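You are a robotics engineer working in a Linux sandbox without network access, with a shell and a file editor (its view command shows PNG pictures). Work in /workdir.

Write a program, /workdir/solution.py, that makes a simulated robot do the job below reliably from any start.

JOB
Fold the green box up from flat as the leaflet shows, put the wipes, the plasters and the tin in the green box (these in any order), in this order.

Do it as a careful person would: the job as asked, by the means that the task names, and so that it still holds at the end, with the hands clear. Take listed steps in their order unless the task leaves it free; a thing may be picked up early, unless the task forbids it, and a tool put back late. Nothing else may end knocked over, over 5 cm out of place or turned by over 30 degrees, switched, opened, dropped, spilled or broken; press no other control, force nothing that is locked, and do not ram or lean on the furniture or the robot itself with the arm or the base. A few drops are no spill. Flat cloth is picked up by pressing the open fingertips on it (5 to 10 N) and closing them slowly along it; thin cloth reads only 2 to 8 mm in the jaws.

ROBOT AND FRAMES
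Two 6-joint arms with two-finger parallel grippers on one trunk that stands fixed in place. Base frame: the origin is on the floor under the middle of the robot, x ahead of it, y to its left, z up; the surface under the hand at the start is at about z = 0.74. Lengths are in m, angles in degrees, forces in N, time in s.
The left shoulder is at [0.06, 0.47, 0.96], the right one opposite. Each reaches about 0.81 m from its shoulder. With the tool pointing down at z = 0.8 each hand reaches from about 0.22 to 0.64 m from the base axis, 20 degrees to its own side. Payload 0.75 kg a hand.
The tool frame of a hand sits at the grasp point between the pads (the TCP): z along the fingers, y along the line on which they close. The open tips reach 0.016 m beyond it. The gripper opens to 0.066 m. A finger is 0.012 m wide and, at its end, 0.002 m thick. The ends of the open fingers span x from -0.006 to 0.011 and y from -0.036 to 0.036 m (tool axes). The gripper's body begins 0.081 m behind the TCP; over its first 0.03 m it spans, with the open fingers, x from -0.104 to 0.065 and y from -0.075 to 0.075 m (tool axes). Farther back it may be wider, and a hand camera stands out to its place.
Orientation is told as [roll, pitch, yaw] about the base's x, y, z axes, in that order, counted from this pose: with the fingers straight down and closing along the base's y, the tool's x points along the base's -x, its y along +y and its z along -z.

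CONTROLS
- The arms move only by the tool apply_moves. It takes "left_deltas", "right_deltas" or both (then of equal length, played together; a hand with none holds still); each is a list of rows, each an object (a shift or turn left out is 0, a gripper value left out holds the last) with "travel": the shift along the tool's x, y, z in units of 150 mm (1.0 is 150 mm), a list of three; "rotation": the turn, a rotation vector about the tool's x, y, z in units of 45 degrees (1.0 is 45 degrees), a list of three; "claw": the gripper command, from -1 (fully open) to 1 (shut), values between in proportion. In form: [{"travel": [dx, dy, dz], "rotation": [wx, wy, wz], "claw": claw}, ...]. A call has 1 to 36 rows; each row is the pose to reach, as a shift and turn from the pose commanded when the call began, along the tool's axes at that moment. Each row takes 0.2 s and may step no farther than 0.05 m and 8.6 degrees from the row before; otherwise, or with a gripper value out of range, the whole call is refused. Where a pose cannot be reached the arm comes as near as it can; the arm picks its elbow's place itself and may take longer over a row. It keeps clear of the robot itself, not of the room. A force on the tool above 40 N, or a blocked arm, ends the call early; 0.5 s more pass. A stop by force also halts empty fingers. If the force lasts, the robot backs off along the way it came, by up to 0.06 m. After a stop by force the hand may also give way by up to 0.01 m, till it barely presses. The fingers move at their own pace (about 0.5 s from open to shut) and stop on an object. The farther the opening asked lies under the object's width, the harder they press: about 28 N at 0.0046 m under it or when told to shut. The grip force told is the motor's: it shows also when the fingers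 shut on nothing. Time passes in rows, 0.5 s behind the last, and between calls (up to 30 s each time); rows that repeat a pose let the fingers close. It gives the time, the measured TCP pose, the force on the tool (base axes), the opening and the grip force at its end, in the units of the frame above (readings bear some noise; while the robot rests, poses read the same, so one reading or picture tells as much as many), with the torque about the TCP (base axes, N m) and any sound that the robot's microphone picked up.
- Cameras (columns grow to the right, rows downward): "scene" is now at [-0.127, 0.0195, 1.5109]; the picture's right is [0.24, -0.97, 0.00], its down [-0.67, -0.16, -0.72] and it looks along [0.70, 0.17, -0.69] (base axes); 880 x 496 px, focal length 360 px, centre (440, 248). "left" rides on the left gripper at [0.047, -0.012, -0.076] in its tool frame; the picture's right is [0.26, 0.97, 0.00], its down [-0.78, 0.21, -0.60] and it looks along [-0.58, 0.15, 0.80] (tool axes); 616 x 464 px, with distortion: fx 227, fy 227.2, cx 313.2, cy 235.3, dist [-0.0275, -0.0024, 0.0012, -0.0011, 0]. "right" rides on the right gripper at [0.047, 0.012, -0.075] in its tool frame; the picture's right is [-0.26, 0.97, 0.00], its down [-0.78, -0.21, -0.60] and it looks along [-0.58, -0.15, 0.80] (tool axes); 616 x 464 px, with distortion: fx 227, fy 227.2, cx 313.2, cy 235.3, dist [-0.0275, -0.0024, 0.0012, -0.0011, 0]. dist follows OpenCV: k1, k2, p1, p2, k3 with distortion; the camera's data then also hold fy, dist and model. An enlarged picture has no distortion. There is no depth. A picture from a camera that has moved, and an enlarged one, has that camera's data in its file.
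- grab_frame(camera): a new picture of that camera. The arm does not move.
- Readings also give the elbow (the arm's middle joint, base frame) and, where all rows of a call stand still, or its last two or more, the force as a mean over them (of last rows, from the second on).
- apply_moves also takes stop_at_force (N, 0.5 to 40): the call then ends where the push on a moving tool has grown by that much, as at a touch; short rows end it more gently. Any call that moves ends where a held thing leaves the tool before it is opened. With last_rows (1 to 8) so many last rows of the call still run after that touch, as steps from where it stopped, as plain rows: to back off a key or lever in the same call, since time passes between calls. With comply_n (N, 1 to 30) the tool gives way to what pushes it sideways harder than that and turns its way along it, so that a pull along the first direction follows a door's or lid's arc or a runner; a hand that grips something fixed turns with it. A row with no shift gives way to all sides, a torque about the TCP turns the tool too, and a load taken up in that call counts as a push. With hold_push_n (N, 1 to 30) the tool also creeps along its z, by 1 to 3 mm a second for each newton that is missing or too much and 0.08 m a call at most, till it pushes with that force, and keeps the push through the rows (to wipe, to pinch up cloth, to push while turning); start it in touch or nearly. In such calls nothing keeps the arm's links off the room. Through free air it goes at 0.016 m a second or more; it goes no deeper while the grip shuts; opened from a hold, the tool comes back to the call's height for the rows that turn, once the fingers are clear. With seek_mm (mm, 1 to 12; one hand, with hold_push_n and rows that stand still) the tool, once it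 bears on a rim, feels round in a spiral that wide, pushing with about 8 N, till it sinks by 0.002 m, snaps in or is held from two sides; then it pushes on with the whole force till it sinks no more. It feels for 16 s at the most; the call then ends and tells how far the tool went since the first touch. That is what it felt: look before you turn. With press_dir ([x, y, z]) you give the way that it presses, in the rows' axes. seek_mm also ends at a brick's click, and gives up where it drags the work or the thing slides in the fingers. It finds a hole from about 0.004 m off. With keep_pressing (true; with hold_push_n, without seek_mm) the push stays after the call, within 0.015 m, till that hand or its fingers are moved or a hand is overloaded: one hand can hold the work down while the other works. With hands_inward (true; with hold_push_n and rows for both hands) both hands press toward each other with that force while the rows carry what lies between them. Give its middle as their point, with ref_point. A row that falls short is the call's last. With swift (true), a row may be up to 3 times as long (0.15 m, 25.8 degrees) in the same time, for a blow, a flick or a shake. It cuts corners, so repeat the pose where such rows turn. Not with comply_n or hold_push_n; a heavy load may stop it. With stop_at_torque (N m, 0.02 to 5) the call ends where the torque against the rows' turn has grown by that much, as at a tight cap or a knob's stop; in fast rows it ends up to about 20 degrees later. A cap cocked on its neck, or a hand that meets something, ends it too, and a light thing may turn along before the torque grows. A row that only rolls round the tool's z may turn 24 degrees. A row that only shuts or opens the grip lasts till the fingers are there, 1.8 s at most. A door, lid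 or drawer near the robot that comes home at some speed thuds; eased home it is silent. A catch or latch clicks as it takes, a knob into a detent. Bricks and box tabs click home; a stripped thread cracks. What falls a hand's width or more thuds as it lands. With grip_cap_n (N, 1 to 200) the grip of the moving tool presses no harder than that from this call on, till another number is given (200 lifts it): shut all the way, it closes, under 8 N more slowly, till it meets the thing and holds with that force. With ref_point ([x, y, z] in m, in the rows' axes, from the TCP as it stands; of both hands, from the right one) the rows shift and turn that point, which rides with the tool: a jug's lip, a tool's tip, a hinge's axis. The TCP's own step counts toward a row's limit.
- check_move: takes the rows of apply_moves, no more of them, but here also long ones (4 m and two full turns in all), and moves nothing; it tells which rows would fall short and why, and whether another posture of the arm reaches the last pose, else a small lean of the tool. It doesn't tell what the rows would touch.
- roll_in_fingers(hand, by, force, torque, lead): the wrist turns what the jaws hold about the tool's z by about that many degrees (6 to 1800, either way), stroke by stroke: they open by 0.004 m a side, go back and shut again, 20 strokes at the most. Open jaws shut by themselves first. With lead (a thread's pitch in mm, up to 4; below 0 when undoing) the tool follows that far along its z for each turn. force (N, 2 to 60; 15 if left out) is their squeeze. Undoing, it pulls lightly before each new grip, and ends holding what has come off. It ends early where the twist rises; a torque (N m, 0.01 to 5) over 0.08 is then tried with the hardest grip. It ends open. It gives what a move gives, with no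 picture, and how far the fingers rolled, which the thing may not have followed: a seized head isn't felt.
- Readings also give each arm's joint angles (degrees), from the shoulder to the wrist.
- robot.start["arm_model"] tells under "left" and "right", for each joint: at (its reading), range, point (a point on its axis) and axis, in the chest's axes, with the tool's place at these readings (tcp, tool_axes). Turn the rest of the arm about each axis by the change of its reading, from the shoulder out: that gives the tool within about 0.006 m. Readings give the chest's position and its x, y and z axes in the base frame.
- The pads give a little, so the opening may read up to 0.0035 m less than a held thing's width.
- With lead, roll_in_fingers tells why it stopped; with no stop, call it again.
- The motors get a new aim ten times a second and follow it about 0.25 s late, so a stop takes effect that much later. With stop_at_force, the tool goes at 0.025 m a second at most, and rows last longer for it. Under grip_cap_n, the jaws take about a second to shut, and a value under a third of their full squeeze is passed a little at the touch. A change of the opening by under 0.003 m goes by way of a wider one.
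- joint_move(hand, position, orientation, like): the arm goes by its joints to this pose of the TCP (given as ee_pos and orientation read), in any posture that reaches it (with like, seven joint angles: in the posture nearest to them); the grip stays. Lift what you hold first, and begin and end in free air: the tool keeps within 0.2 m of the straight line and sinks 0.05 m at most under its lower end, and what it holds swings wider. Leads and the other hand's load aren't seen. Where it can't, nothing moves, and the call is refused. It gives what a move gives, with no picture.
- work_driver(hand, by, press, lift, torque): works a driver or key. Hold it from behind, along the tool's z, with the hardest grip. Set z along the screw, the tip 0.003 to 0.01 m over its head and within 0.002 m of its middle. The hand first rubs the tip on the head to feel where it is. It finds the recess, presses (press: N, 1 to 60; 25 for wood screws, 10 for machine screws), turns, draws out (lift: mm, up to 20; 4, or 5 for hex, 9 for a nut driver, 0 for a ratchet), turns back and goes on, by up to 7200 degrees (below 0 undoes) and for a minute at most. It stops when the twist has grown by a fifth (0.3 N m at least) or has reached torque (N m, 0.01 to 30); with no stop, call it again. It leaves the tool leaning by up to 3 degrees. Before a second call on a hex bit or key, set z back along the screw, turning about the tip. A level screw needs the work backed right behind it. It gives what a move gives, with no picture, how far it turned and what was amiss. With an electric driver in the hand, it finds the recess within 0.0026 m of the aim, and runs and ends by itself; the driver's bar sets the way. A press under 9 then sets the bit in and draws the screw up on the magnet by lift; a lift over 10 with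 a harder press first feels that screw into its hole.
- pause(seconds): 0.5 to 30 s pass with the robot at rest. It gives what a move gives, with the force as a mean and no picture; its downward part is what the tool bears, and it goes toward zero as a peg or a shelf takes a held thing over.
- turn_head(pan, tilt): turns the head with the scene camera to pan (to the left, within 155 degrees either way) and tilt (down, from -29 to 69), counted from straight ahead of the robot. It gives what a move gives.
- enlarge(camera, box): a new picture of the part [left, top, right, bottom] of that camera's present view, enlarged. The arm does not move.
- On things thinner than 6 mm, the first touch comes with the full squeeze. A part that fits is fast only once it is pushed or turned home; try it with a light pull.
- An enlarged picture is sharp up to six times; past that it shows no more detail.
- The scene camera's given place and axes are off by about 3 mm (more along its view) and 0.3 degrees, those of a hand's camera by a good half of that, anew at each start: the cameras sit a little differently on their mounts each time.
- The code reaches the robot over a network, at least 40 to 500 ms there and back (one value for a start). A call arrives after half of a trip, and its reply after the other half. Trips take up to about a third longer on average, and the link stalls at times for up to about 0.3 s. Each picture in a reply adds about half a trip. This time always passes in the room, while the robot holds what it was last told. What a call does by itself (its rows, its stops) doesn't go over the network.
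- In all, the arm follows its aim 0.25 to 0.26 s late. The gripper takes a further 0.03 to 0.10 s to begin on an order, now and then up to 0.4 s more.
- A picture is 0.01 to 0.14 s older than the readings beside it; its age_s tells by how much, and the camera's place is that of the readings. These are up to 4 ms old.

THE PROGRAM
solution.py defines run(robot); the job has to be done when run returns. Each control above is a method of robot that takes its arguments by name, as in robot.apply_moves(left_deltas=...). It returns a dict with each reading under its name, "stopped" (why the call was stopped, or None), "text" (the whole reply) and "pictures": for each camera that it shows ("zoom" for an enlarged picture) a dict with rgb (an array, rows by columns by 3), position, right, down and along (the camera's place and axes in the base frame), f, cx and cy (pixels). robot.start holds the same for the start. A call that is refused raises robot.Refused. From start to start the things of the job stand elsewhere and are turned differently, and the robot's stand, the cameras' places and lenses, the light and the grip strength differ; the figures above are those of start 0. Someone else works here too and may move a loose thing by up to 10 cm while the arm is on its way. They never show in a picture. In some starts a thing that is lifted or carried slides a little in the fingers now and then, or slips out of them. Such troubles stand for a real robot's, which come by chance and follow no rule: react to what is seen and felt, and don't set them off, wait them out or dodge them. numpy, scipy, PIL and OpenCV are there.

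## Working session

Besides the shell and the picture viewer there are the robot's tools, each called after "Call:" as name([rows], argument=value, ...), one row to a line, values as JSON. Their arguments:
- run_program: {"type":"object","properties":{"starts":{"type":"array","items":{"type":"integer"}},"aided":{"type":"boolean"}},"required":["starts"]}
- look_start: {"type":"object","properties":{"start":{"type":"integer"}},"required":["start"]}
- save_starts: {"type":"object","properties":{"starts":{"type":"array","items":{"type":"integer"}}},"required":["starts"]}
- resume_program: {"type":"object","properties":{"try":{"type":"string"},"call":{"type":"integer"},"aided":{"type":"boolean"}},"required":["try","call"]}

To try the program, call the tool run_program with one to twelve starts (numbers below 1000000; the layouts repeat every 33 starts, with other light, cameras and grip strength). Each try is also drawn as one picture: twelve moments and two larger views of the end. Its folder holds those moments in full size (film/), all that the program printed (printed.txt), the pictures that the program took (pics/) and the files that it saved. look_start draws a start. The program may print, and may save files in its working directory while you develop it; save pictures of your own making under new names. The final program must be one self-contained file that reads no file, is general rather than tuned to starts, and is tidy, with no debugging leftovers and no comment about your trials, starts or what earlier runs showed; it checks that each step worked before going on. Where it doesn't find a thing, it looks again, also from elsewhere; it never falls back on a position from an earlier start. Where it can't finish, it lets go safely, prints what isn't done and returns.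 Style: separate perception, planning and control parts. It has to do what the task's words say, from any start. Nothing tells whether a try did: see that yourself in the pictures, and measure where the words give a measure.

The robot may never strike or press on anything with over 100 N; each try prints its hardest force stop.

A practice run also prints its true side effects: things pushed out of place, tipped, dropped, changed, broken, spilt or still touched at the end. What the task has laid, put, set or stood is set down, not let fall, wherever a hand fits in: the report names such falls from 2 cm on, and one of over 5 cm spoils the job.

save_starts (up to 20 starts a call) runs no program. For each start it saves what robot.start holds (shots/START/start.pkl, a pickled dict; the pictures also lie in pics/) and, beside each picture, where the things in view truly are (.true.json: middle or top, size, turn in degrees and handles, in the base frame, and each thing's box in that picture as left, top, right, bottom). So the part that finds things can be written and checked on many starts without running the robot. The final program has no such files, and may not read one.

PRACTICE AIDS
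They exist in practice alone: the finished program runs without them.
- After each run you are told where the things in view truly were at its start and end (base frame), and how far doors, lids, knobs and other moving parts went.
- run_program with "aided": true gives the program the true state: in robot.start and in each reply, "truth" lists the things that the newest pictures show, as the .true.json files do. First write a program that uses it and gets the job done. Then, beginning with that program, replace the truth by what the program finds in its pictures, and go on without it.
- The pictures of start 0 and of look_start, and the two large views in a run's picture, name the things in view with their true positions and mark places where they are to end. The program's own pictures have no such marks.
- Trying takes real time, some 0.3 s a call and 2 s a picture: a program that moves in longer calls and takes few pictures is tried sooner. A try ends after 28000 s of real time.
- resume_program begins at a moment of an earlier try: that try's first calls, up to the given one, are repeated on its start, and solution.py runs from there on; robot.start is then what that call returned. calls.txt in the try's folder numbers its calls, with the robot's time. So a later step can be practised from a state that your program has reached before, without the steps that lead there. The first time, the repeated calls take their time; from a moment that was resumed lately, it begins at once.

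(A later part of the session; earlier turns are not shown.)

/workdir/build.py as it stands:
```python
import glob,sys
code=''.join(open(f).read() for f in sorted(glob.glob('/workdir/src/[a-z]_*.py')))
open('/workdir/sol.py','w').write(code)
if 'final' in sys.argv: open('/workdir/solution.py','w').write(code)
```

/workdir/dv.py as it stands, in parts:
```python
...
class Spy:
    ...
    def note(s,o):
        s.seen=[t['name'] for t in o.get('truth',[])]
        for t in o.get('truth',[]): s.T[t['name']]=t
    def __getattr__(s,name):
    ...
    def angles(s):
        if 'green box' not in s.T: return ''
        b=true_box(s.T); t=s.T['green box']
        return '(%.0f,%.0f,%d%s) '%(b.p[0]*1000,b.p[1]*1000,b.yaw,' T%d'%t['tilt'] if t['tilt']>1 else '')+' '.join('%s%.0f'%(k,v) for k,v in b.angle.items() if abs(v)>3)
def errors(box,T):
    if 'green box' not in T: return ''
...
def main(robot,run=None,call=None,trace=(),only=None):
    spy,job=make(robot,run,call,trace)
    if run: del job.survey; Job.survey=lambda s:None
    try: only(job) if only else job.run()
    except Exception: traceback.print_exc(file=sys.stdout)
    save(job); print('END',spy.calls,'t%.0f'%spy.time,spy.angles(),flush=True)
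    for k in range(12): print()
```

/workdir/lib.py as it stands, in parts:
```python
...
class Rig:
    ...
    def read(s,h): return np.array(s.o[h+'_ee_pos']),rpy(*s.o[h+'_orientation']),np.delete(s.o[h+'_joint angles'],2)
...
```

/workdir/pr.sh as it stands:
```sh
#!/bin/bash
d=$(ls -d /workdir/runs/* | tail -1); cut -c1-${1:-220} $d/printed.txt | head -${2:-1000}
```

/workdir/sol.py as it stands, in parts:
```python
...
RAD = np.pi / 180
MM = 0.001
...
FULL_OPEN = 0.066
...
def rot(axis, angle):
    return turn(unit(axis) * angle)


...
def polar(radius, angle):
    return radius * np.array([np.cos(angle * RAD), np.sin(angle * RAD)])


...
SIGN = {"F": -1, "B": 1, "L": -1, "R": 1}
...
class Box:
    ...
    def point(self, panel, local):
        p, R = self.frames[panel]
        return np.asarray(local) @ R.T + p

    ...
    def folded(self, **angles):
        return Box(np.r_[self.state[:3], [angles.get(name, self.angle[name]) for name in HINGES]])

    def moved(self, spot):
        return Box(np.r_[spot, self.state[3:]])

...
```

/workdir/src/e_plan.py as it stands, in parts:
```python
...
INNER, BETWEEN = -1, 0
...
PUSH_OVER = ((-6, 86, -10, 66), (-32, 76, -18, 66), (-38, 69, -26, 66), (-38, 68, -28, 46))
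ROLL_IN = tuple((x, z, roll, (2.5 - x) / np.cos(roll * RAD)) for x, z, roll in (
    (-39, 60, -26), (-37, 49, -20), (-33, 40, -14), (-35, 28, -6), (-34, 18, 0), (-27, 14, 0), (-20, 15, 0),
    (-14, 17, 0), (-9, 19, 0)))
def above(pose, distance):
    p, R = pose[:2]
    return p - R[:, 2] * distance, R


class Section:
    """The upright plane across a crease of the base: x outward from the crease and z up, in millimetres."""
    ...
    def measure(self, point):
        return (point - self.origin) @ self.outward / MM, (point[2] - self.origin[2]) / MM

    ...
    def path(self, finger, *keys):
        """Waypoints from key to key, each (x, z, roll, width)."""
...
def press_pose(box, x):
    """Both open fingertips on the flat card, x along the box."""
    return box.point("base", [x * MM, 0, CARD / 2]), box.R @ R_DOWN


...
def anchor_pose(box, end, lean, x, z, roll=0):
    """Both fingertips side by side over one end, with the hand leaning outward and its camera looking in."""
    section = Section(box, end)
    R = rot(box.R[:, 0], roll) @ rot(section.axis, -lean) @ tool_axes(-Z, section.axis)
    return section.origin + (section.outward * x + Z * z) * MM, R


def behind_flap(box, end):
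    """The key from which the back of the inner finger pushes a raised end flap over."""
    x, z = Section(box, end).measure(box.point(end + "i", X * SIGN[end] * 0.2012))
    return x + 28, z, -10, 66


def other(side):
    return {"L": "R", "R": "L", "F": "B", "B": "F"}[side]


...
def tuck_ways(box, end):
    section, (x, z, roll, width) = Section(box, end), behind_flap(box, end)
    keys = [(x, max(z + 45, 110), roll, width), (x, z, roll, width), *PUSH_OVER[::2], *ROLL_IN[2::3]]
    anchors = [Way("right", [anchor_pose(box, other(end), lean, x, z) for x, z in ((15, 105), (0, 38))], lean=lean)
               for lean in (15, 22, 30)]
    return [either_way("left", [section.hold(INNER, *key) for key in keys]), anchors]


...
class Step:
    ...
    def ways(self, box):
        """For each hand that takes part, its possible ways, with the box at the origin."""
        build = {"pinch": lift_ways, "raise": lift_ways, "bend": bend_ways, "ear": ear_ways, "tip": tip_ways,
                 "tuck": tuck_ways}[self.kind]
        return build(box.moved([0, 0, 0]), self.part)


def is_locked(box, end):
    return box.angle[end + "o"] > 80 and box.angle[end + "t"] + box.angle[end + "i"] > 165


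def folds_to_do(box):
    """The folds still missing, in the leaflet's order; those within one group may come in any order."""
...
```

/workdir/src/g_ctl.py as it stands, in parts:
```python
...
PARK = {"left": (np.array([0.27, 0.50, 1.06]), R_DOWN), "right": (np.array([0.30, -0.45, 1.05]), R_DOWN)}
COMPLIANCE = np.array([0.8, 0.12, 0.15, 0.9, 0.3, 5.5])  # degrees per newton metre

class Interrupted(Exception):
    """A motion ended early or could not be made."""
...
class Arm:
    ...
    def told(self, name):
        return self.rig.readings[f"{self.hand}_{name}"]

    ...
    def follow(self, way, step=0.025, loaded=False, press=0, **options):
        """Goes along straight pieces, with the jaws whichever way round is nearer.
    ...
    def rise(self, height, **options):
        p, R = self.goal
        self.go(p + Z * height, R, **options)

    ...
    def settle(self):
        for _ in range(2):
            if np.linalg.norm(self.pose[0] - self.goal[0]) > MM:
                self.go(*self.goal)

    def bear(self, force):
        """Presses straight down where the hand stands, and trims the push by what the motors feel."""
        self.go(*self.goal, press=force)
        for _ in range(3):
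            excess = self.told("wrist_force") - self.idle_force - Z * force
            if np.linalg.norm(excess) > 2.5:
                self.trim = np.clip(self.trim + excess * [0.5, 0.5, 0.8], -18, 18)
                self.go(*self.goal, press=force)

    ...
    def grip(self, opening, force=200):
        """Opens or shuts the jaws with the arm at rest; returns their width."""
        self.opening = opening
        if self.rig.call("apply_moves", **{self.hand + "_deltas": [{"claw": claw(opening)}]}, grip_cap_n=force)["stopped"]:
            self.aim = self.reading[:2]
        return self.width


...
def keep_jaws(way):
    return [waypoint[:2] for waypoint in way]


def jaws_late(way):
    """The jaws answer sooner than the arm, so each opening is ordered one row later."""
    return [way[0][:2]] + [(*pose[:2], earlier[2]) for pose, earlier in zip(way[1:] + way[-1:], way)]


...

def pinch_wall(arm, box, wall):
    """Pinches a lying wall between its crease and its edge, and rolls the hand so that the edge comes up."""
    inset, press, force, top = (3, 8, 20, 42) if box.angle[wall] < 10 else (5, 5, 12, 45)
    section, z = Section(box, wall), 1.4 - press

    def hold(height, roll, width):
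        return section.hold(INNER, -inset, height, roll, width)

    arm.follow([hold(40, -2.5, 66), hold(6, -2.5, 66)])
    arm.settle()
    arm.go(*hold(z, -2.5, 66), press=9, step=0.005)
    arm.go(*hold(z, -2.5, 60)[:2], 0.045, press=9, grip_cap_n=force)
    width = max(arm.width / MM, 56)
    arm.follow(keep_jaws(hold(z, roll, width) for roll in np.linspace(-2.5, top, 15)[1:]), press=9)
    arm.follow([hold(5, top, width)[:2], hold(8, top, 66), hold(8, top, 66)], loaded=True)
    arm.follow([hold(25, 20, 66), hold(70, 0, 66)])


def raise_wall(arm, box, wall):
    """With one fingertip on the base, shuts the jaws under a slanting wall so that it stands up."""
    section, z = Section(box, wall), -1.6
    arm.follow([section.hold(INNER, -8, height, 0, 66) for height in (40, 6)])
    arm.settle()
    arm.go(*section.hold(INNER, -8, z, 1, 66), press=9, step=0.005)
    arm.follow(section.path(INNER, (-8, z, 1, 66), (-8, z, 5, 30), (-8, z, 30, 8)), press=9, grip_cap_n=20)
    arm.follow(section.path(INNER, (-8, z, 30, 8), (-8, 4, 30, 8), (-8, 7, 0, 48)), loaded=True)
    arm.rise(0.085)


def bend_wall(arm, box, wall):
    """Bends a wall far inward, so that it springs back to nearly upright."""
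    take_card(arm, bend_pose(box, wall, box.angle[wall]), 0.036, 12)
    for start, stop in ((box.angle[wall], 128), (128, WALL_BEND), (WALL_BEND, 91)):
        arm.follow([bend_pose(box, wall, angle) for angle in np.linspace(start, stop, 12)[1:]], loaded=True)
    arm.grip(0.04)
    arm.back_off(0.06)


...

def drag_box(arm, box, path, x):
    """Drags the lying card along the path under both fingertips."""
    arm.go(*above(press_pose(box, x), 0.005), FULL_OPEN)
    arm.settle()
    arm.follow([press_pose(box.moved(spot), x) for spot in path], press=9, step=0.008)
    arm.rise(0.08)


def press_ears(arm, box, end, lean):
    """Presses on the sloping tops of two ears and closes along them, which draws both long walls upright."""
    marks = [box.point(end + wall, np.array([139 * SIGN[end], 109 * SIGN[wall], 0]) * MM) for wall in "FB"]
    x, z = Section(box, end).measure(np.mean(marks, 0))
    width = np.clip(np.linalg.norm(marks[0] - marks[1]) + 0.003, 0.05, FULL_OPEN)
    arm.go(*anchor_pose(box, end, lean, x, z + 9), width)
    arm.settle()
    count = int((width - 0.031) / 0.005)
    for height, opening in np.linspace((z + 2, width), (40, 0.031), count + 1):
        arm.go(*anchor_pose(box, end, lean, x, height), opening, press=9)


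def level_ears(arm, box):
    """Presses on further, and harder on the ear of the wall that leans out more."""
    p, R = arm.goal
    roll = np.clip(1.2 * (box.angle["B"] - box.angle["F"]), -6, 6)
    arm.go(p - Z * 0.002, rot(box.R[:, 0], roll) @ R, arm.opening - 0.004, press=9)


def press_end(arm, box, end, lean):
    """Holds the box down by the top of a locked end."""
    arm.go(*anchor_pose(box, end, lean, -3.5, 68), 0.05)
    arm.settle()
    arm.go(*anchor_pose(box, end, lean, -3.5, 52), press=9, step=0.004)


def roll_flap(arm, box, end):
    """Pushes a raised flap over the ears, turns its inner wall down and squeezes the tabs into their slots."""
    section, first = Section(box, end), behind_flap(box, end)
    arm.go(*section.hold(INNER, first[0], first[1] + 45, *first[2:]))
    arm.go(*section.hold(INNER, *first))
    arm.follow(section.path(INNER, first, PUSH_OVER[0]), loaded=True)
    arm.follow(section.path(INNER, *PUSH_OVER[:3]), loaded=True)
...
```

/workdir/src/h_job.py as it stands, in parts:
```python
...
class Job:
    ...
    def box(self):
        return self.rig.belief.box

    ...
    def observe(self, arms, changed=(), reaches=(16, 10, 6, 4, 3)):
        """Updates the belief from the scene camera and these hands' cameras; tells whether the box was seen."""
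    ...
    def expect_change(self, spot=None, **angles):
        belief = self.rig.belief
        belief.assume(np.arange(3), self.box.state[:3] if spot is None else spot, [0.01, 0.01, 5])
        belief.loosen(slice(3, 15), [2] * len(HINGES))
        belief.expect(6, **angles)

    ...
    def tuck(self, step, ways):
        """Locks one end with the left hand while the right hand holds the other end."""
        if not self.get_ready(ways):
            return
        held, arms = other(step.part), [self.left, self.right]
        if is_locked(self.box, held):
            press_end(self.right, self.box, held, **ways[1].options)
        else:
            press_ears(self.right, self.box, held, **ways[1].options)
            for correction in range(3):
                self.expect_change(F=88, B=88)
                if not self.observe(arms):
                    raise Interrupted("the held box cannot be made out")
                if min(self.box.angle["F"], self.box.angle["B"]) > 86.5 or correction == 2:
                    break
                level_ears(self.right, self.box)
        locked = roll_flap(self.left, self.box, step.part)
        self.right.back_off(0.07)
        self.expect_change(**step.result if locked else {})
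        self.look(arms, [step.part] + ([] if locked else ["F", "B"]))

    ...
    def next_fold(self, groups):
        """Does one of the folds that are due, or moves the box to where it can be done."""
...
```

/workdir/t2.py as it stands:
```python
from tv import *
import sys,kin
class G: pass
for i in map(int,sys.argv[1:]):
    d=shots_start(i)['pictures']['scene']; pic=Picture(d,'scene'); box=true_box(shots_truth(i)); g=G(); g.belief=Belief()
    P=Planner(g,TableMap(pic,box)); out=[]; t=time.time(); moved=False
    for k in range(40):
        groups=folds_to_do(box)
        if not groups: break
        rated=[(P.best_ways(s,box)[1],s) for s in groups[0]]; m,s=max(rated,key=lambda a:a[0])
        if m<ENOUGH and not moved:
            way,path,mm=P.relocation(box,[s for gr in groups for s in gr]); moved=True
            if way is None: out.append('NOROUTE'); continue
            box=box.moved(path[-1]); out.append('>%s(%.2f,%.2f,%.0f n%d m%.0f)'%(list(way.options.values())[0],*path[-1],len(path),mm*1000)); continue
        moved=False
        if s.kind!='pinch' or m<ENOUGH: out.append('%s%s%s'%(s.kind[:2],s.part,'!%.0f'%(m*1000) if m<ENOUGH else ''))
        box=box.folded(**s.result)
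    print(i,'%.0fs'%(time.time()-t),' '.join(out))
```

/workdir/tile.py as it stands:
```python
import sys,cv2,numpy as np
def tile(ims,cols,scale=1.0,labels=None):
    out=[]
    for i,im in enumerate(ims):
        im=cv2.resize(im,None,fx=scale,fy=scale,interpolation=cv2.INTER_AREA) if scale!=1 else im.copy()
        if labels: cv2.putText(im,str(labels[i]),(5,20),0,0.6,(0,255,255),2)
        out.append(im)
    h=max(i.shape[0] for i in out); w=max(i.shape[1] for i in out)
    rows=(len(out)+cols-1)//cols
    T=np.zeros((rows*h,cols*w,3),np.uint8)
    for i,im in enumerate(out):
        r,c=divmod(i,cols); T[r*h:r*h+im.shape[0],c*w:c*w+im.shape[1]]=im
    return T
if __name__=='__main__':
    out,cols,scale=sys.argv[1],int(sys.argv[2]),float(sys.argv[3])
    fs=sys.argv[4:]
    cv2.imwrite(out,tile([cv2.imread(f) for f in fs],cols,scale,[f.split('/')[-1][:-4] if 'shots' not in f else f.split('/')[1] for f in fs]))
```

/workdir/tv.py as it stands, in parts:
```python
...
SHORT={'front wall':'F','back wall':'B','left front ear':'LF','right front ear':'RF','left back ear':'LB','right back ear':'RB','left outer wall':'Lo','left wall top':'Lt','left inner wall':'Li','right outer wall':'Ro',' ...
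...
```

```bash
cd /workdir
python3 - <<'E'
s=open('src/g_ctl.py').read()
a=s.index('def pinch_wall'); b=s.index('def bend_wall')
s=s[:a]+'''def pinch_wall(arm, box, wall):
    """Pinches a lying wall between its crease and its edge, and rolls the hand so that the edge comes up."""
    section, top = Section(box, wall), 44

    def hold(height, roll, width=66):
        return section.hold(INNER, -3, height, roll, width)

    roll = -2.5 if box.angle[wall] < 10 else -0.5
    arm.follow([hold(40, roll), hold(6, roll)])
    arm.settle()
    arm.go(*hold(1.4, roll), loaded=True)
    arm.bear(24)
    width = arm.grip(0, 12) / MM
    if width > 45:
        arm.follow(keep_jaws(hold(1.4, angle, width - 2) for angle in np.linspace(roll, top, 15)[1:]), press=24)
        roll = top
    arm.follow([hold(4, roll, width)[:2], hold(8, roll), hold(8, roll)], loaded=True)
    arm.follow([hold(25, roll / 2), hold(70, 0)])


def raise_wall(arm, box, wall):
    """With one fingertip on the base, shuts the jaws under a slanting wall so that it stands up."""
    section, z = Section(box, wall), 1.4
    arm.follow([section.hold(INNER, -8, height, 0, 66) for height in (40, 6)])
    arm.settle()
    arm.go(*section.hold(INNER, -8, z, 1, 66), loaded=True)
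    arm.bear(10)
    arm.follow(section.path(INNER, (-8, z, 1, 66), (-8, z, 5, 30), (-8, z, 30, 8)), press=10, grip_cap_n=20)
    arm.follow(section.path(INNER, (-8, z, 30, 8), (-8, 4, 30, 8), (-8, 7, 0, 48)), loaded=True)
    arm.rise(0.085)


'''+s[b:]
a=s.index('def drag_box'); b=s.index('FOLDS = ')
s=s[:a]+'''def drag_box(arm, box, path, x):
    """Drags the lying card along the path under both fingertips."""
    arm.go(*above(press_pose(box, x), 0.005), FULL_OPEN)
    arm.settle()
    arm.go(*press_pose(box, x), loaded=True)
    arm.bear(9)
    arm.follow([press_pose(box.moved(spot), x) for spot in path], press=9, step=0.008)
    arm.rise(0.08)


def hold_ears(arm, box, end, lean):
    """Holds the box down by the sloping tops of two ears; returns how far along the ears the fingertips stand."""
    along = next((u for u in range(42, 52) if ear_hold(box, end, lean, u)[2] < FULL_OPEN - MM), 52)
    p, R, width = ear_hold(box, end, lean, along)
    arm.go(p + Z * 0.008, R, min(width, FULL_OPEN))
    arm.settle()
    arm.go(p, R, loaded=True)
    arm.bear(EAR_PRESS)
    return along


def draw_walls_up(arm, box, end, lean, along):
    """Closes the fingers that stand on the ears, which draws both long walls upright."""
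    start = np.array([box.angle["F"], box.angle["B"]])
    count = max(1, int((UPRIGHT - start.mean()) / 2.6))
    way = [ear_hold(box.folded(F=front, B=back), end, lean, along)
           for front, back in np.linspace(start, [UPRIGHT, UPRIGHT], count + 1)[1:]]
    arm.follow(jaws_late(way), press=EAR_PRESS)


def level_walls(arm, box):
    """Closes further on the ears, and leans toward the one whose wall stands out more."""
    (p, R), front, back = arm.goal, box.angle["F"], box.angle["B"]
    missing = UPRIGHT - (front + back) / 2
    closing = np.clip(1.6 * missing, 3.2, 8) * MM if missing > 1 else 0
    arm.go(p - Z * closing / 2, rot(box.R[:, 0], np.clip(1.2 * (back - front), -6, 6)) @ R, arm.opening - closing,
           press=EAR_PRESS)


def hold_end(arm, box, end, lean):
    """Holds the box down by the top of a locked end."""
    arm.go(*anchor_pose(box, end, lean, -3.5, 68), 0.05)
    arm.settle()
    arm.go(*anchor_pose(box, end, lean, -3.5, 59), loaded=True)
    arm.bear(12)


def lift_flap(arm, box, end):
    """Stands a creased end flap upright with the back of the inner finger."""
    section, keys = Section(box, end), lift_keys(box, end)
    arm.follow([section.hold(INNER, *key) for key in keys[:2]])
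    arm.follow(section.path(INNER, *keys[1:]), loaded=True)


def roll_flap(arm, box, end):
    """Pushes an upright flap over the ears, turns its inner wall down and squeezes the tabs into their slots."""
    section = Section(box, end)
    arm.follow(section.path(INNER, *PUSH_OVER[:3]), loaded=True)
    arm.follow(jaws_late(section.path(INNER, *PUSH_OVER[2:])), loaded=True)
    keys, clicks = PUSH_OVER[-1:] + ROLL_IN, arm.rig.clicks
    for pair in zip(keys, keys[1:]):
        arm.follow(section.path(INNER, *pair), loaded=True, grip_cap_n=30)
    arm.grip(0, 30)
    locked = arm.rig.clicks > clicks
    if locked:
        arm.grip(0.03)
    else:
        arm.follow(section.path(INNER, *keys[:0:-1], *PUSH_OVER[:0:-1]), loaded=True)
    arm.go(*section.hold(BETWEEN, 0, 125, 0, 0)[:2])
    return locked


'''+s[b:]
s=s.replace("COMPLIANCE =","EAR_PRESS, UPRIGHT = 10, 89\nCOMPLIANCE =")
open('src/g_ctl.py','w').write(s)

s=open('src/e_plan.py').read()
a=s.index('def behind_flap'); b=s.index('def other(')
s=s[:a]+'''def ear_hold(box, end, lean, along):
    """The waypoint with a fingertip on the sloping top of each ear of one end, this far along the ears."""
    front, back = (box.point(end + wall, np.array([(95 + along) * SIGN[end], (132.5 - 0.532 * along) * SIGN[wall], 0]) * MM)
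                   for wall in "FB")
    apart = np.linalg.norm(back - front)
    roll = np.arcsin((back - front)[2] / apart) / RAD
    return (front + back) / 2, anchor_pose(box, end, lean, 0, 0, roll)[1], apart - 0.002


def lift_keys(box, end):
    """Keys that come down behind a raised flap and carry its edge up along its arc."""
    x, z = Section(box, end).measure(box.point(end + "i", X * SIGN[end] * 0.2192))
    slope = np.arctan2(z, x) / RAD
    arc = [polar(np.hypot(x, z), angle) + [2, -16] for angle in np.linspace(slope, max(slope, 60), 3)]
    points = [(x + 14, max(z + 25, 110)), (x + 14, z - 16), *arc]
    return [(*point, -18, 66) for point in points] + [PUSH_OVER[0]]


'''+s[b:]
s=s.replace('''    section, (x, z, roll, width) = Section(box, end), behind_flap(box, end)
    keys = [(x, max(z + 45, 110), roll, width), (x, z, roll, width), *PUSH_OVER[::2], *ROLL_IN[2::3]]
''','''    section, keys = Section(box, end), [*lift_keys(box, end)[:2], *PUSH_OVER[::2], *ROLL_IN[2::3]]
''')
open('src/e_plan.py','w').write(s)

s=open('src/h_job.py').read()
a=s.index('        held, arms = other(step.part)'); b=s.index('        locked = roll_flap')
s=s[:a]+'''        end, held, arms = step.part, other(step.part), [self.left, self.right]
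        if is_locked(self.box, held):
            hold_end(self.right, self.box, held, **ways[1].options)
            lift_flap(self.left, self.box, end)
        else:
            along = hold_ears(self.right, self.box, held, **ways[1].options)
            lift_flap(self.left, self.box, end)
            draw_walls_up(self.right, self.box, held, along=along, **ways[1].options)
        self.expect_change(F=87, B=87, **{end + "o": 84, end + "t": 6, end + "i": 6, end + "F": 88, end + "B": 88})
        for correction in range(3):
            if not self.observe(arms) or self.box.angle[end + "o"] < 70:
                raise Interrupted("the end flap has not come up")
            if min(self.box.angle["F"], self.box.angle["B"]) > 86.5 or correction == 2 or is_locked(self.box, held):
                break
            level_walls(self.right, self.box)
            self.expect_change()
'''+s[b:]
open('src/h_job.py','w').write(s)
E
python3 build.py; timeout 500 python3 t2.py 0 6 9 14 2>&1 | cut -c1-250
cat > solution.py <<'E'
import sys; sys.path.insert(0,'/workdir')
import dv
def go(j):
    j.next_fold(dv.folds_to_do(j.box))
def run(robot): dv.main(robot,'049_start9',288,only=go,trace=('tuck',))
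E
```

```text
0 3s raF beF raB beB eaRF eaLB eaRB >F(0.38,0.32,45 n7 m40) eaLF tiL >F(0.29,0.22,90 n7 m34) tiR tuR >F(0.32,0.22,255 n12 m43) tuL
6 4s >-65(0.44,0.20,-92 n11 m30) raF beF raB >F(0.41,0.23,43 n11 m26) beB eaLF eaRB eaRF eaLB tiL >B(0.41,0.11,58 n9 m40) tiR tuR >F(0.41,0.11,-77 n10 m45) tuL
9 4s raF beF raB beB eaRF eaLB eaRB >F(0.37,0.13,-105 n4 m41) eaLF tiL >F(0.37,0.13,-270 n12 m43) tiR tuR >F(0.37,0.09,-135 n10 m45) tuL
14 6s >0(0.41,0.20,-57 n8 m29) raF beF raB beB eaRF eaLF eaLB >B(0.30,0.21,-72 n8 m37) eaRB tiL >F(0.39,0.21,93 n13 m44) tiR >F(0.33,0.17,93 n5 m40) tuR >F(0.35,0.08,228 n10 m45) tuL
```

Call:
resume_program(try="049_start9", call=288, aided=true)

```text
start 9: the program ran to its end; ended at 530 s after 39 calls; force stops 0; side effects: gift left inner is still touched; picture: runs/056_start9/film.png
truly, at the start (base frame, m): green box middle [0.352, 0.179, 0.741], turned -60.0 degrees; wipes middle [0.447, -0.154, 0.762], turned -46.0 degrees; green box inside top [0.356, 0.181, 0.743], turned -60.0 degrees; plasters middle [0.501, -0.095, 0.759], turned -42.0 degrees; tin middle [0.555, -0.036, 0.761], turned -42.0 degrees; green box front wall middle [0.273, 0.134, 0.741], turned to 0.0 degrees (shut 90.0, open 0.0); green box right front ear middle [0.335, 0.028, 0.741], turned to 0.0 degrees (shut 90.0, open 0.0); green box left outer wall middle [0.289, 0.289, 0.741], turned to 0.0 degrees (shut 90.0, open 0.0); green box left front ear middle [0.214, 0.24, 0.741], turned to 0.0 degrees (shut 90.0, open 0.0); green box right inner wall middle [0.447, 0.012, 0.741], turned to 0.0 degrees (shut 90.0, open 0.0); green box back wall middle [0.431, 0.224, 0.741], turned to 0.0 degrees (shut 90.0, open 0.0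); small bamboo board middle [0.504, -0.091, 0.743], turned -42.0 degrees; green box left wall top middle [0.273, 0.317, 0.741], turned to 0.0 degrees (shut 90.0, open 0.0); green box right wall top middle [0.431, 0.04, 0.741], turned to 0.0 degrees (shut 90.0, open 0.0); green box right outer wall middle [0.415, 0.068, 0.741], turned to 0.0 degrees (shut 90.0, open 0.0); green box left back ear middle [0.369, 0.329, 0.741], turned to 0.0 degrees (shut 90.0, open 0.0)
truly, at the end (base frame, m): green box middle [0.387, 0.049, 0.741], turned -83.0 degrees; wipes middle [0.447, -0.154, 0.762], turned -46.0 degrees; green box inside top [0.391, 0.049, 0.743], turned -83.0 degrees; plasters middle [0.502, -0.096, 0.759], turned -41.0 degrees; tin middle [0.555, -0.036, 0.761], turned -42.0 degrees; green box left inner wall middle [0.368, 0.202, 0.816], turned to 1.3 degrees (shut 90.0, open 0.0); green box back wall middle [0.454, 0.057, 0.77], turned to 77.3 degrees (shut 90.0, open 0.0); green box front wall middle [0.319, 0.04, 0.77], turned to 76.7 degrees (shut 90.0, open 0.0); green box right back ear middle [0.441, -0.047, 0.774], turned to 77.3 degrees (shut 90.0, open 0.0); green box right front ear middle [0.358, -0.056, 0.775], turned to 78.5 degrees (shut 90.0, open 0.0); green box left wall top middle [0.37, 0.185, 0.789], turned to 5.8 degrees (shut 90.0, open 0.0); green box right outer wall middle [0.402, -0.072, 0.759], turned to 36.3 degrees (shut 90.0, open 0.0); green box left outer wall middle [0.373, 0.165, 0.764], turned to 50.4 degrees (shut 90.0, open 0.0); green box right wall top middle [0.405, -0.098, 0.778], turned to 1.0 degrees (shut 90.0, open 0.0); green box left back ear middle [0.416, 0.154, 0.774], turned to 77.3 degrees (shut 90.0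, open 0.0); green box left front ear middle [0.333, 0.143, 0.775], turned to 78.5 degrees (shut 90.0, open 0.0)
truly, parts that move: green box front wall turns from 90 (shut) to 0 (open) degrees: 0 at the start, 0 to 138.8 on the way, 76.7 at the end; green box right front ear turns from 90 (shut) to 0 (open) degrees: 0 at the start, -4.5 to 151.9 on the way, 78.5 at the end; green box left outer wall turns from 90 (shut) to 0 (open) degrees: 0 at the start, 0 to 90 on the way, 50.4 at the end; green box left front ear turns from 90 (shut) to 0 (open) degrees: 0 at the start, -4.5 to 151.9 on the way, 78.5 at the end; green box right inner wall turns from 90 (shut) to 0 (open) degrees: 0 at the start, -0.1 to 1.5 on the way, 1.1 at the end; green box back wall turns from 90 (shut) to 0 (open) degrees: 0 at the start, 0 to 139.3 on the way, 77.3 at the end; green box left wall top turns from 90 (shut) to 0 (open) degrees: 0 at the start, 0 to 10.7 on the way, 5.8 at the end; green box right wall top turns from 90 (shut) to 0 (open) degrees: 0 at the start, 0 to 3.4 on the way, 1 at the end
.8 1.5 0.3 Li+3 Ri+3
     . 297 r w66.1 g0 F [-0.2, 1.8, 0.1] (376,129,-84) F68 LF78 RF78 B72 LB76 RB77 Lo39 Ro44
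   see 299 sr s293 d0.07 err 2.0 1.5 0.3 Li+3 Ri+3
     . 300 r w66.1 g0 F [2.3, 4.2, -1.7] (376,129,-84) F68 LF78 RF78 B72 LB76 RB77 Lo39 Ro44
   see 302 sr s335 d0.05 err 1.9 1.6 0.2 Li+3 Ri+3
  calib right [ 0.2 -0.   0.1  0.5 -2.2 -1.4 -3.6 -2.3  3.2  0.   0.1  0.1]
     . 303 l w30.2 g0 F [0.3, 0.0, 1.3] (376,129,-84) F68 LF78 RF78 B72 LB76 RB77 Lo39 Ro44
     . 304 r w66.1 g0 F [-2.8, -3.0, 0.0] (376,129,-84) F68 LF78 RF78 B72 LB76 RB77 Lo39 Ro44
   see 307 slr s399 d0.05 err 1.6 1.7 0.3 Li+3 Ri+3
     . 308 r w66.1 g0 F [-3.3, -4.3, -0.4] (376,129,-84) F68 LF78 RF78 B72 LB76 RB77 Lo39 Ro44
     . 309 r w66.0 g0 F [-0.2, -0.3, 3.2] (377,129,-83) F68 LF78 RF78 B75 LB76 RB77 Lo39 Ro44
     . 310 r w64.6 g0 F [0.2, -0.5, 16.0] (377,129,-83) F69 LF78 RF78 B75 LB76 RB77 Lo39 Ro44
     . 311 r w65.3 g0 F [-4.9, -4.5, 10.0] (377,129,-83) F68 LF78 RF78 B75 LB76 RB77 Lo39 Ro44
     . 312 l w65.7 g0 F [0.7, -0.1, 0.2] (377,129,-83) F68 LF78 RF78 B75 LB76 RB77 Lo39 Ro44
     . 313 l w65.8 g0 F [-2.5, 1.7, 0.4] (378,130,-83) F68 LF89 RF78 B75 LB89 RB77 Lo89 Lt11 Li5 Ro44
     . 314 r w29.4 g0 F [0.3, -0.2, 1.3] (378,129,-83) F68 LF90 RF78 B85 LB90 RB77 Lo90 Lt10 Li4 Ro33
   see 317 slr s348 d0.09 err 0.5 1.4 -0.2 F+17 Lo+4 Li-6
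     . 318 r w21.9 g0 F [-1.8, -3.3, 5.4] (378,119,-84) F68 LF89 RF83 B79 LB88 RB77 Lo86 Lt9 Li4 Ro31
   see 321 slr s302 d0.08 err 0.8 1.8 -0.4 F+20
     . 322 r w14.2 g0 F [-4.5, -4.6, -0.4] (387,49,-83) F77 LF78 RF78 B77 LB77 RB77 Lo50 Lt6 Ro36
   see 325 slr s-27 d1.35 L RF R B RB err -7.9 75.1 -0.0 LF+12 RF-79 Lo+36 Li+127 Ro+29
   see 327 slr s244 d0.13 err 1.2 1.6 0.2 Li+3 Ri+3
Traceback (most recent call last):
  File "/workdir/dv.py", line 83, in main
    try: only(job) if only else job.run()
         ~~~~^^^^^
  File "solution.py", line 4, in go
    j.next_fold(dv.folds_to_do(j.box))
    ~~~~~~~~~~~^^^^^^^^^^^^^^^^^^^^^^^
  File "/workdir/dv.py", line 50, in g
    r=f(*a,**k)
  File "/workdir/sol.py", line 1553, in next_fold
    return self.tuck(step, ways) if step.kind == "tuck" else self.fold(step, ways[0])
           ~~~~~~~~~^^^^^^^^^^^^
  File "/workdir/dv.py", line 50, in g
    r=f(*a,**k)
  File "/workdir/sol.py", line 1526, in tuck
    raise Interrupted("the end flap has not come up")
sol.Interrupted: the end flap has not come up
END 327 t520 (387,49,-83) F77 LF78 RF78 B77 LB77 RB77 Lo50 Lt6 Ro36
```

```bash
cd /workdir; python3 lk.py show 056:307 056:317
```

```text
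056:307 s399 d0.05 set() err 1.6 1.7 0.3 Li+3 Ri+3
056:317 s348 d0.09 set() err 0.5 1.4 -0.2 F+17 Lo+4 Li-6
```

View /workdir/v/a.png

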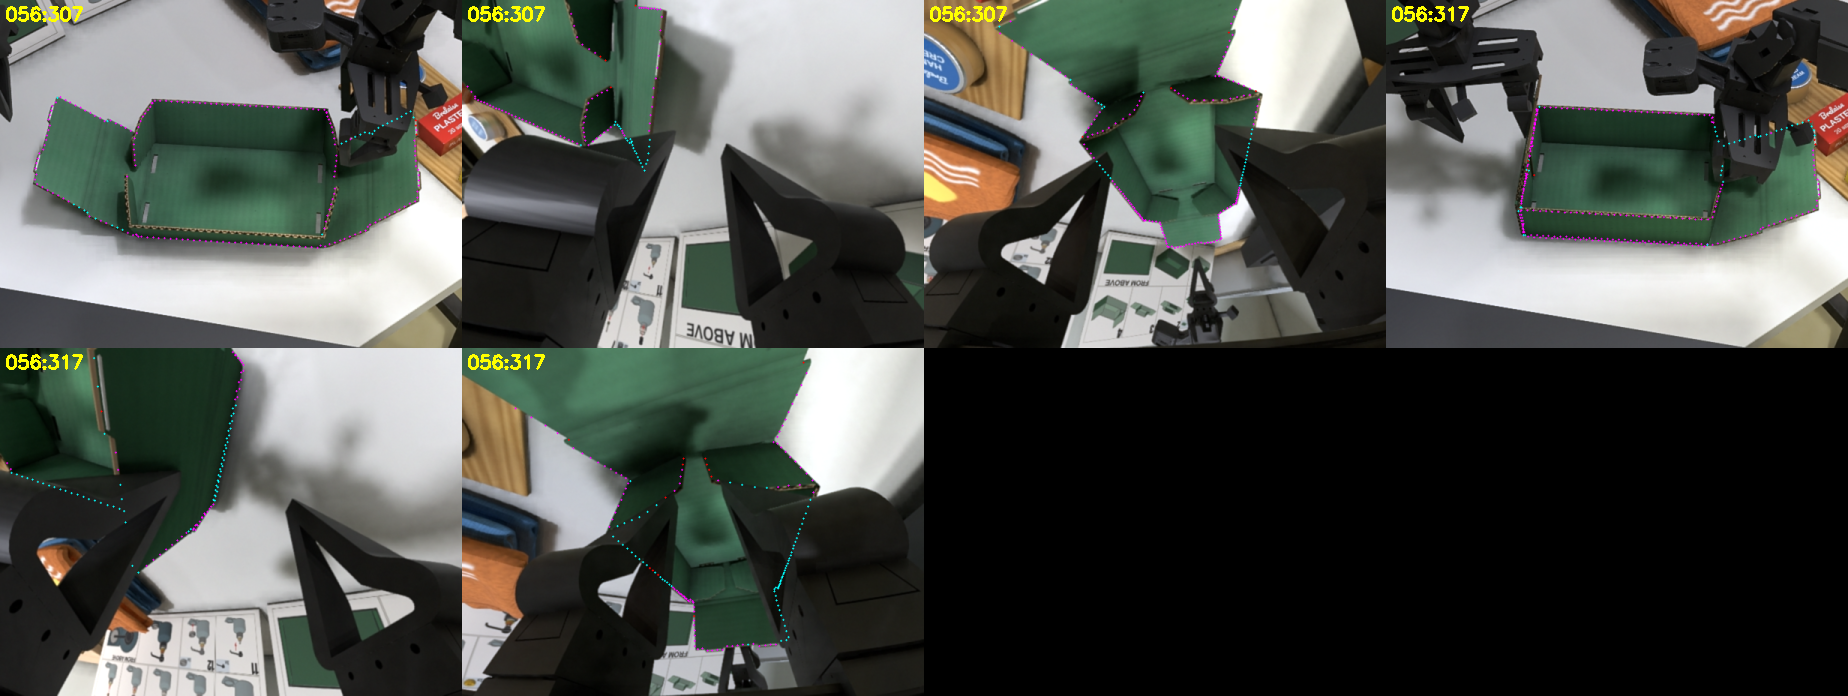

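```bash
cd /workdir
python3 - <<'E'
s=open('dv.py').read()
s=s.replace("""        s.seen=[t['name'] for t in o.get('truth',[])]
""","""        if o.get('truth') is not None: s.seen=[t['name'] for t in o.get('truth',[])]
""")
s=s.replace("""' '.join('%s%.0f'%(k,v) for k,v in b.angle.items() if abs(v)>3)
def errors""","""' '.join('%s%.0f%s'%(k,v,'' if 'green box '+LONG[k] in s.seen else '?') for k,v in b.angle.items() if abs(v)>3)
LONG={v:k for k,v in SHORT.items()}
def errors""")
open('dv.py','w').write(s)
s=open('src/g_ctl.py').read()
s=s.replace("self.trim = np.clip(self.trim + excess * [0.5, 0.5, 0.8], -18, 18)","self.trim = np.clip(self.trim + excess * [0.5, 0.5, 0.8], -16, [16, 16, 0])")
s=s.replace('''        self.go(*self.goal, press=force)
        for _ in range(3):
            excess = self.told("wrist_force") - self.idle_force - Z * force
            if np.linalg.norm(excess) > 2.5:
''','''        if force != self.pressing:
            self.go(*self.goal, press=force)
        for _ in range(3):
            excess = self.told("wrist_force") - self.idle_force - Z * force
            if np.linalg.norm(excess[:2]) > 3 or excess[2] < -2.5 or min(excess[2], -self.trim[2]) > 5:
''')
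s=s.replace("EAR_PRESS, UPRIGHT = 10, 89","EAR_PRESS, UPRIGHT = 13, 89")
s=s.replace('''    start = np.array([box.angle["F"], box.angle["B"]])
    count = max(1, int((UPRIGHT - start.mean()) / 2.6))
    way = [ear_hold(box.folded(F=front, B=back), end, lean, along)
           for front, back in np.linspace(start, [UPRIGHT, UPRIGHT], count + 1)[1:]]
    arm.follow(jaws_late(way), press=EAR_PRESS)
''','''    start = np.array([box.angle["F"], box.angle["B"]])
    count = max(1, int((UPRIGHT - start.mean()) / 2.6))
    for front, back in np.linspace(start, [UPRIGHT, UPRIGHT], count + 1):
        shape = box.folded(F=front, B=back, **{end + "F": 87, end + "B": 87})
        arm.go(*ear_hold(shape, end, lean, along), press=EAR_PRESS)
        arm.bear(EAR_PRESS)
''')
s=s.replace('''           press=EAR_PRESS)


def hold_end''','''           press=EAR_PRESS)
    arm.bear(EAR_PRESS)


def hold_end''')
open('src/g_ctl.py','w').write(s)
E
python3 build.py
cat > solution.py <<'E'
import sys; sys.path.insert(0,'/workdir')
import dv
def go(j):
    for k in range(3):
        g=dv.folds_to_do(j.box)
        if g: j.next_fold(g)
def run(robot): dv.main(robot,'049_start9',288,only=go,trace=('tuck',))
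E
```

```text
(no output)
```

Call:
resume_program(try="049_start9", call=288, aided=true)

```text
start 9: the program ran to its end; ended at 653 s after 115 calls; force stops 0; side effects: none; picture: runs/057_start9/film.png
truly, at the start (base frame, m): green box middle [0.352, 0.179, 0.741], turned -60.0 degrees; wipes middle [0.447, -0.154, 0.762], turned -46.0 degrees; green box inside top [0.356, 0.181, 0.743], turned -60.0 degrees; plasters middle [0.501, -0.095, 0.759], turned -42.0 degrees; tin middle [0.555, -0.036, 0.761], turned -42.0 degrees; green box front wall middle [0.273, 0.134, 0.741], turned to 0.0 degrees (shut 90.0, open 0.0); green box right front ear middle [0.335, 0.028, 0.741], turned to 0.0 degrees (shut 90.0, open 0.0); green box left outer wall middle [0.289, 0.289, 0.741], turned to 0.0 degrees (shut 90.0, open 0.0); green box left front ear middle [0.214, 0.24, 0.741], turned to 0.0 degrees (shut 90.0, open 0.0); green box right inner wall middle [0.447, 0.012, 0.741], turned to 0.0 degrees (shut 90.0, open 0.0); green box back wall middle [0.431, 0.224, 0.741], turned to 0.0 degrees (shut 90.0, open 0.0); small bamboo board middle [0.504, -0.091, 0.743], turned -42.0 degrees; green box left wall top middle [0.273, 0.317, 0.741], turned to 0.0 degrees (shut 90.0, open 0.0); green box right wall top middle [0.431, 0.04, 0.741], turned to 0.0 degrees (shut 90.0, open 0.0); green box right outer wall middle [0.415, 0.068, 0.741], turned to 0.0 degrees (shut 90.0, open 0.0); green box left back ear middle [0.369, 0.329, 0.741], turned to 0.0 degrees (shut 90.0, open 0.0)
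truly, at the end (base frame, m): green box middle [0.356, 0.076, 0.741], turned 53.0 degrees; wipes middle [0.447, -0.154, 0.762], turned -46.0 degrees; green box inside top [0.353, 0.078, 0.743], turned 53.0 degrees; plasters middle [0.501, -0.095, 0.759], turned -42.0 degrees; tin middle [0.555, -0.036, 0.761], turned -42.0 degrees; green box right inner wall middle [0.421, 0.161, 0.801], turned to 61.1 degrees (shut 90.0, open 0.0); green box left wall top middle [0.298, 0.0, 0.8], turned to 80.1 degrees (shut 90.0, open 0.0); green box right wall top middle [0.438, 0.183, 0.789], turned to 51.6 degrees (shut 90.0, open 0.0); green box right front ear middle [0.445, 0.132, 0.772], turned to 82.4 degrees (shut 90.0, open 0.0); green box right back ear middle [0.386, 0.177, 0.772], turned to 82.4 degrees (shut 90.0, open 0.0); green box right outer wall middle [0.427, 0.169, 0.764], turned to 49.8 degrees (shut 90.0, open 0.0); green box left inner wall middle [0.3, 0.003, 0.772], turned to 99.0 degrees (shut 90.0, open 0.0); green box left outer wall middle [0.296, -0.002, 0.771], turned to 89.5 degrees (shut 90.0, open 0.0); green box left front ear middle [0.327, -0.022, 0.772], turned to 89.5 degrees (shut 90.0, open 0.0); green box left back ear middle [0.269, 0.023, 0.772], turned to 89.5 degrees (shut 90.0, open 0.0); green box front wall middle [0.407, 0.037, 0.771], turned to 84.6 degrees (shut 90.0, open 0.0)
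truly, parts that move: green box front wall turns from 90 (shut) to 0 (open) degrees: 0 at the start, 0 to 84.6 on the way, 84.6 at the end; green box right front ear turns from 90 (shut) to 0 (open) degrees: 0 at the start, 0 to 95.8 on the way, 82.4 at the end; green box left outer wall turns from 90 (shut) to 0 (open) degrees: 0 at the start, 0 to 90.5 on the way, 89.5 at the end; green box left front ear turns from 90 (shut) to 0 (open) degrees: 0 at the start, 0 to 91 on the way, 89.5 at the end; green box right inner wall turns from 90 (shut) to 0 (open) degrees: 0 at the start, 0 to 111.3 on the way, 61.1 at the end; green box back wall turns from 90 (shut) to 0 (open) degrees: 0 at the start, 0 to 89.4 on the way, 83.9 at the end; green box left wall top turns from 90 (shut) to 0 (open) degrees: 0 at the start, 0 to 100 on the way, 80.1 at the end; green box right wall top turns from 90 (shut) to 0 (open) degrees: 0 at the start, 0 to 91.4 on the way, 51.6 at the end
LB91 RB81? Lo90 Lt80 Li100 Ro36
     . 379 r w49.8 g0 F [-0.5, -0.4, 17.4] (353,71,53) F84 LF91 RF78 B84 LB91 RB81? Lo90 Lt80 Li100 Ro36
     . 380 l w66.1 g0 F [1.1, 0.0, -0.1] (353,71,53) F84 LF91 RF78 B84 LB91 RB81? Lo90 Lt80 Li100 Ro36
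     . 381 l w65.5 g0 F [4.4, -1.2, -1.0] (353,71,53) F84 LF91 RF90 B84? LB91 RB90 Lo90 Lt80 Li100 Ro90 Rt7 Ri6
   see 384 slr s313 d0.08 err 0.0 0.6 -0.2 
     . 385 l w65.4 g0 F [2.7, 0.7, 3.4] (353,71,53) F84 LF91 RF96 B84? LB91 RB96 Lo90 Lt80 Li100 Ro91 Rt61 Ri10
     . 386 l w46.0 g0 F [1.3, -0.2, 2.0] (353,71,53) F84 LF91 RF90 B84? LB91 RB90 Lo90 Lt80 Li100 Ro90 Rt66 Ri9
     . 387 l w46.1 g0 F [0.7, 1.4, 3.6] (353,71,53) F84 LF91 RF90 B84? LB91 RB90 Lo90 Lt80 Li100 Ro90 Rt78 Ri9
     . 388 l w42.4 g0 F [1.7, -0.9, 2.3] (353,71,53) F84 LF90 RF90 B84? LB90 RB90 Lo90 Lt80 Li100 Ro90 Rt88 Ri15
     . 389 l w36.4 g1 F [1.3, -0.1, 2.6] (353,71,53) F84 LF90 RF90 B84? LB90 RB90 Lo90 Lt80 Li100 Ro90 Rt88 Ri34
     . 390 l w36.7 g2 F [-3.0, 2.7, 3.7] (353,71,53) F84 LF90 RF90 B84? LB90 RB90 Lo90 Lt80 Li100 Ro90 Rt91 Ri46
     . 391 l w36.5 g2 F [-3.1, 2.5, 0.9] (353,71,53) F85 LF90 RF90 B84? LB90 RB90 Lo90 Lt80 Li100 Ro90 Rt91 Ri55
     . 392 l w27.3 g1 F [0.2, -1.9, 2.8] (353,70,53) F85 LF90 RF90 B84? LB90 RB90 Lo90 Lt80 Li100 Ro90 Rt91 Ri66
     . 393 l w26.1 g1 F [2.0, -3.1, -1.6] (353,70,53) F85 LF90 RF89 B84? LB90 RB89 Lo90 Lt80 Li100 Ro89 Rt86 Ri74
  !! 394 [('stopped in row 2 (left hand)', 'the held thing left the tool; the commanded pose is now the measured one')]
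     . 394 l w16.1 g0 F [-0.5, 1.1, 0.2] (353,71,53) F85 LF90 RF90 B84? LB90 RB90 Lo90 Lt80 Li100 Ro90 Rt70 Ri106
     . 395 l w16.1 g0 F [1.9, -1.7, -1.6] (353,71,53) F85 LF90 RF90 B84? LB90 RB90 Lo90 Lt80 Li100 Ro90 Rt70 Ri106
     . 396 l w11.8 g1 F [0.9, -2.0, 0.4] (353,72,53) F85 LF90 RF90 B84? LB90 RB90 Lo90 Lt80 Li100 Ro90 Rt71 Ri106
     . 397 l w8.6 g20 F [3.2, -1.9, -0.3] (353,72,53) F85 LF90 RF90 B84? LB90 RB90 Lo90 Lt80 Li99 Ro90 Rt69 Ri111
     . 398 l w66.1 g0 F [0.9, -1.1, -1.7] (355,75,53 T6) F85 LF90 RF83 B84? LB90 RB83 Lo90 Lt80 Li99 Ro54 Rt52 Ri61
     . 399 l w66.1 g0 F [-0.3, 0.3, -1.5] (356,76,53) F85 LF90 RF82 B84? LB90 RB82 Lo90 Lt80 Li99 Ro50 Rt52 Ri61
     . 400 r w50.2 g0 F [1.9, 4.1, -0.8] (356,76,53) F85 LF90 RF82 B84? LB90 RB82 Lo90 Lt80 Li99 Ro50 Rt52 Ri61
   see 403 slr s378 d0.12 RF RB err 0.3 1.1 -0.3 RF+9 RB-18 Li+5 Ro-6 Ri+43
END 403 t651 (356,76,53) F85 LF90 RF82 B84? LB90 RB82 Lo90 Lt80 Li99 Ro50 Rt52 Ri61
```

```bash
cd /workdir; ./pr.sh 140 | sed -n '16,50p'
```

```text
     . 309 r w66.1 g0 F [-2.7, -3.6, 0.1] (376,129,-84) F68 LF78? RF78 B72 LB76 RB77 Lo39 Ro44
     . 310 r w66.0 g0 F [-0.2, -0.5, 3.9] (377,129,-84) F68 LF78? RF78 B72 LB76 RB77 Lo39 Ro44
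     . 311 r w64.7 g0 F [-0.2, 0.3, 15.7] (378,130,-83) F69 LF78? RF77 B75 LB76 RB76 Lo39 Ro44
     . 312 r w64.8 g0 F [-2.4, -3.3, 13.9] (378,130,-83) F69 LF78? RF77 B75 LB76 RB76 Lo39 Ro44
     . 313 l w65.8 g0 F [0.9, -0.2, 1.4] (378,130,-83) F69 LF78? RF77 B75 LB76 RB76 Lo39 Ro44
     . 314 l w65.8 g0 F [-3.6, 2.8, -0.2] (378,130,-83) F69 LF89 RF75 B75? LB89 RB74 Lo89 Lt11 Li5 Ro44
     . 315 r w59.8 g0 F [-3.7, -6.6, 12.1] (378,131,-83) F69? LF90 RF79 B77 LB90 RB77 Lo90 Lt10 Li5 Ro43
     . 316 r w59.7 g0 F [-5.6, -7.9, 12.6] (378,131,-83) F69? LF91 RF80 B77 LB90 RB78 Lo90 Lt10 Li5 Ro43
     . 317 r w59.2 g0 F [-1.7, -1.5, 16.4] (378,131,-83) F69? LF91 RF80 B77 LB90 RB79 Lo90 Lt10 Li5 Ro43
     . 318 r w54.5 g0 F [-0.7, -1.1, 12.7] (378,131,-83) F69? LF91 RF80 B79 LB90 RB79 Lo90 Lt10 Li5 Ro43
     . 319 r w54.1 g0 F [-1.6, -1.9, 13.6] (378,131,-83) F69? LF91 RF80 B79 LB90 RB79 Lo90 Lt10 Li5 Ro43
     . 320 r w49.2 g0 F [-2.5, -4.1, 12.6] (379,131,-83) F69? LF91 RF80 B81 LB90 RB79 Lo90 Lt10 Li5 Ro43
     . 321 r w44.0 g0 F [-2.7, -4.7, 13.0] (379,131,-83) F69? LF90 RF80 B84 LB90 RB79 Lo90 Lt11 Li5 Ro41
     . 322 r w38.8 g0 F [-0.2, -0.9, 17.3] (379,131,-83) F69? LF90 RF80 B86 LB90 RB80 Lo90 Lt11 Li5 Ro37
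     . 323 r w38.9 g0 F [-0.9, -1.5, 14.9] (379,131,-83) F69? LF90 RF81 B86 LB90 RB80 Lo90 Lt11 Li5 Ro37
     . 324 r w34.9 g0 F [0.3, 0.6, 10.6] (379,131,-83) F69? LF90 RF81 B87 LB90 RB81 Lo90 Lt11 Li5 Ro33
     . 325 r w34.9 g0 F [-0.6, -0.1, 9.4] (379,131,-83) F69? LF90 RF81 B87 LB90 RB81 Lo90 Lt11 Li5 Ro33
     . 326 r w34.5 g0 F [0.1, -0.5, 11.1] (379,131,-83) F69? LF90 RF82 B87 LB90 RB81 Lo90 Lt11 Li5 Ro34
     . 327 r w34.5 g0 F [-1.4, -1.1, 13.0] (379,131,-83) F69? LF90 RF82 B87 LB90 RB81 Lo90 Lt11 Li5 Ro34
     . 328 r w30.2 g0 F [-1.5, -0.4, 10.4] (379,131,-83) F69? LF90 RF82 B88 LB90 RB83 Lo90 Lt11 Li5 Ro34
     . 329 r w29.9 g0 F [0.1, 0.1, 11.6] (379,131,-83) F69? LF90 RF83 B88 LB90 RB84 Lo90 Lt11 Li5 Ro34
     . 330 r w29.6 g0 F [-0.4, -0.5, 10.7] (379,131,-83) F69? LF90 RF83 B88 LB90 RB84 Lo90 Lt11 Li5 Ro34
     . 331 r w29.6 g0 F [0.1, -0.5, 9.6] (379,131,-83) F69? LF90 RF83 B88 LB90 RB84 Lo90 Lt11 Li5 Ro34
     . 332 r w25.1 g0 F [-0.2, 1.2, 10.5] (379,131,-83) F69? LF90 RF84 B89 LB90 RB84 Lo90 Lt11 Li5 Ro34
     . 333 r w25.1 g0 F [-1.8, -1.0, 10.8] (379,131,-83) F69? LF90 RF84 B89 LB90 RB84 Lo90 Lt11 Li5 Ro34
   see 336 slr s290 d0.09 RB err 0.9 1.2 -0.0 F+19 RB-8
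     . 337 l w65.9 g0 F [0.1, 1.7, 3.3] (380,131,-83) F69? LF90 RF84 B89 LB90 RB84 Lo90 Lt62 Li10 Ro35
     . 338 l w45.5 g0 F [-1.3, 0.8, 1.5] (380,131,-83) F69? LF90 RF84 B89 LB90 RB84 Lo90 Lt64 Li10 Ro35
     . 339 l w46.1 g1 F [-1.2, 0.5, 3.0] (380,131,-83) F69? LF90 RF84 B89 LB90 RB84 Lo90 Lt75 Li10 Ro35
     . 340 l w42.1 g0 F [-1.4, 1.2, 3.0] (380,131,-83) F69? LF90 RF84 B89 LB90 RB84 Lo90 Lt92 Li10 Ro35
     . 341 l w36.4 g1 F [-2.4, 1.8, 4.9] (380,131,-83) F69? LF90 RF84 B89 LB90 RB84 Lo90 Lt100 Li18 Ro35
     . 342 l w37.0 g2 F [-2.7, 1.2, 3.3] (380,131,-83) F69? LF90 RF84 B89 LB90 RB84 Lo90 Lt100 Li34 Ro35
     . 343 l w36.4 g1 F [-1.2, 0.8, 2.9] (380,131,-83) F69? LF90 RF84 B89 LB90 RB84 Lo90 Lt100 Li43 Ro35
     . 344 l w29.7 g1 F [1.8, -1.9, 2.6] (380,130,-83) F69? LF90 RF84 B89 LB90 RB85 Lo90 Lt100 Li55 Ro35
  !! 345 [('stopped in row 2 (left hand)', 'the held thing left the tool; the commanded pose is now the measured one')]
```

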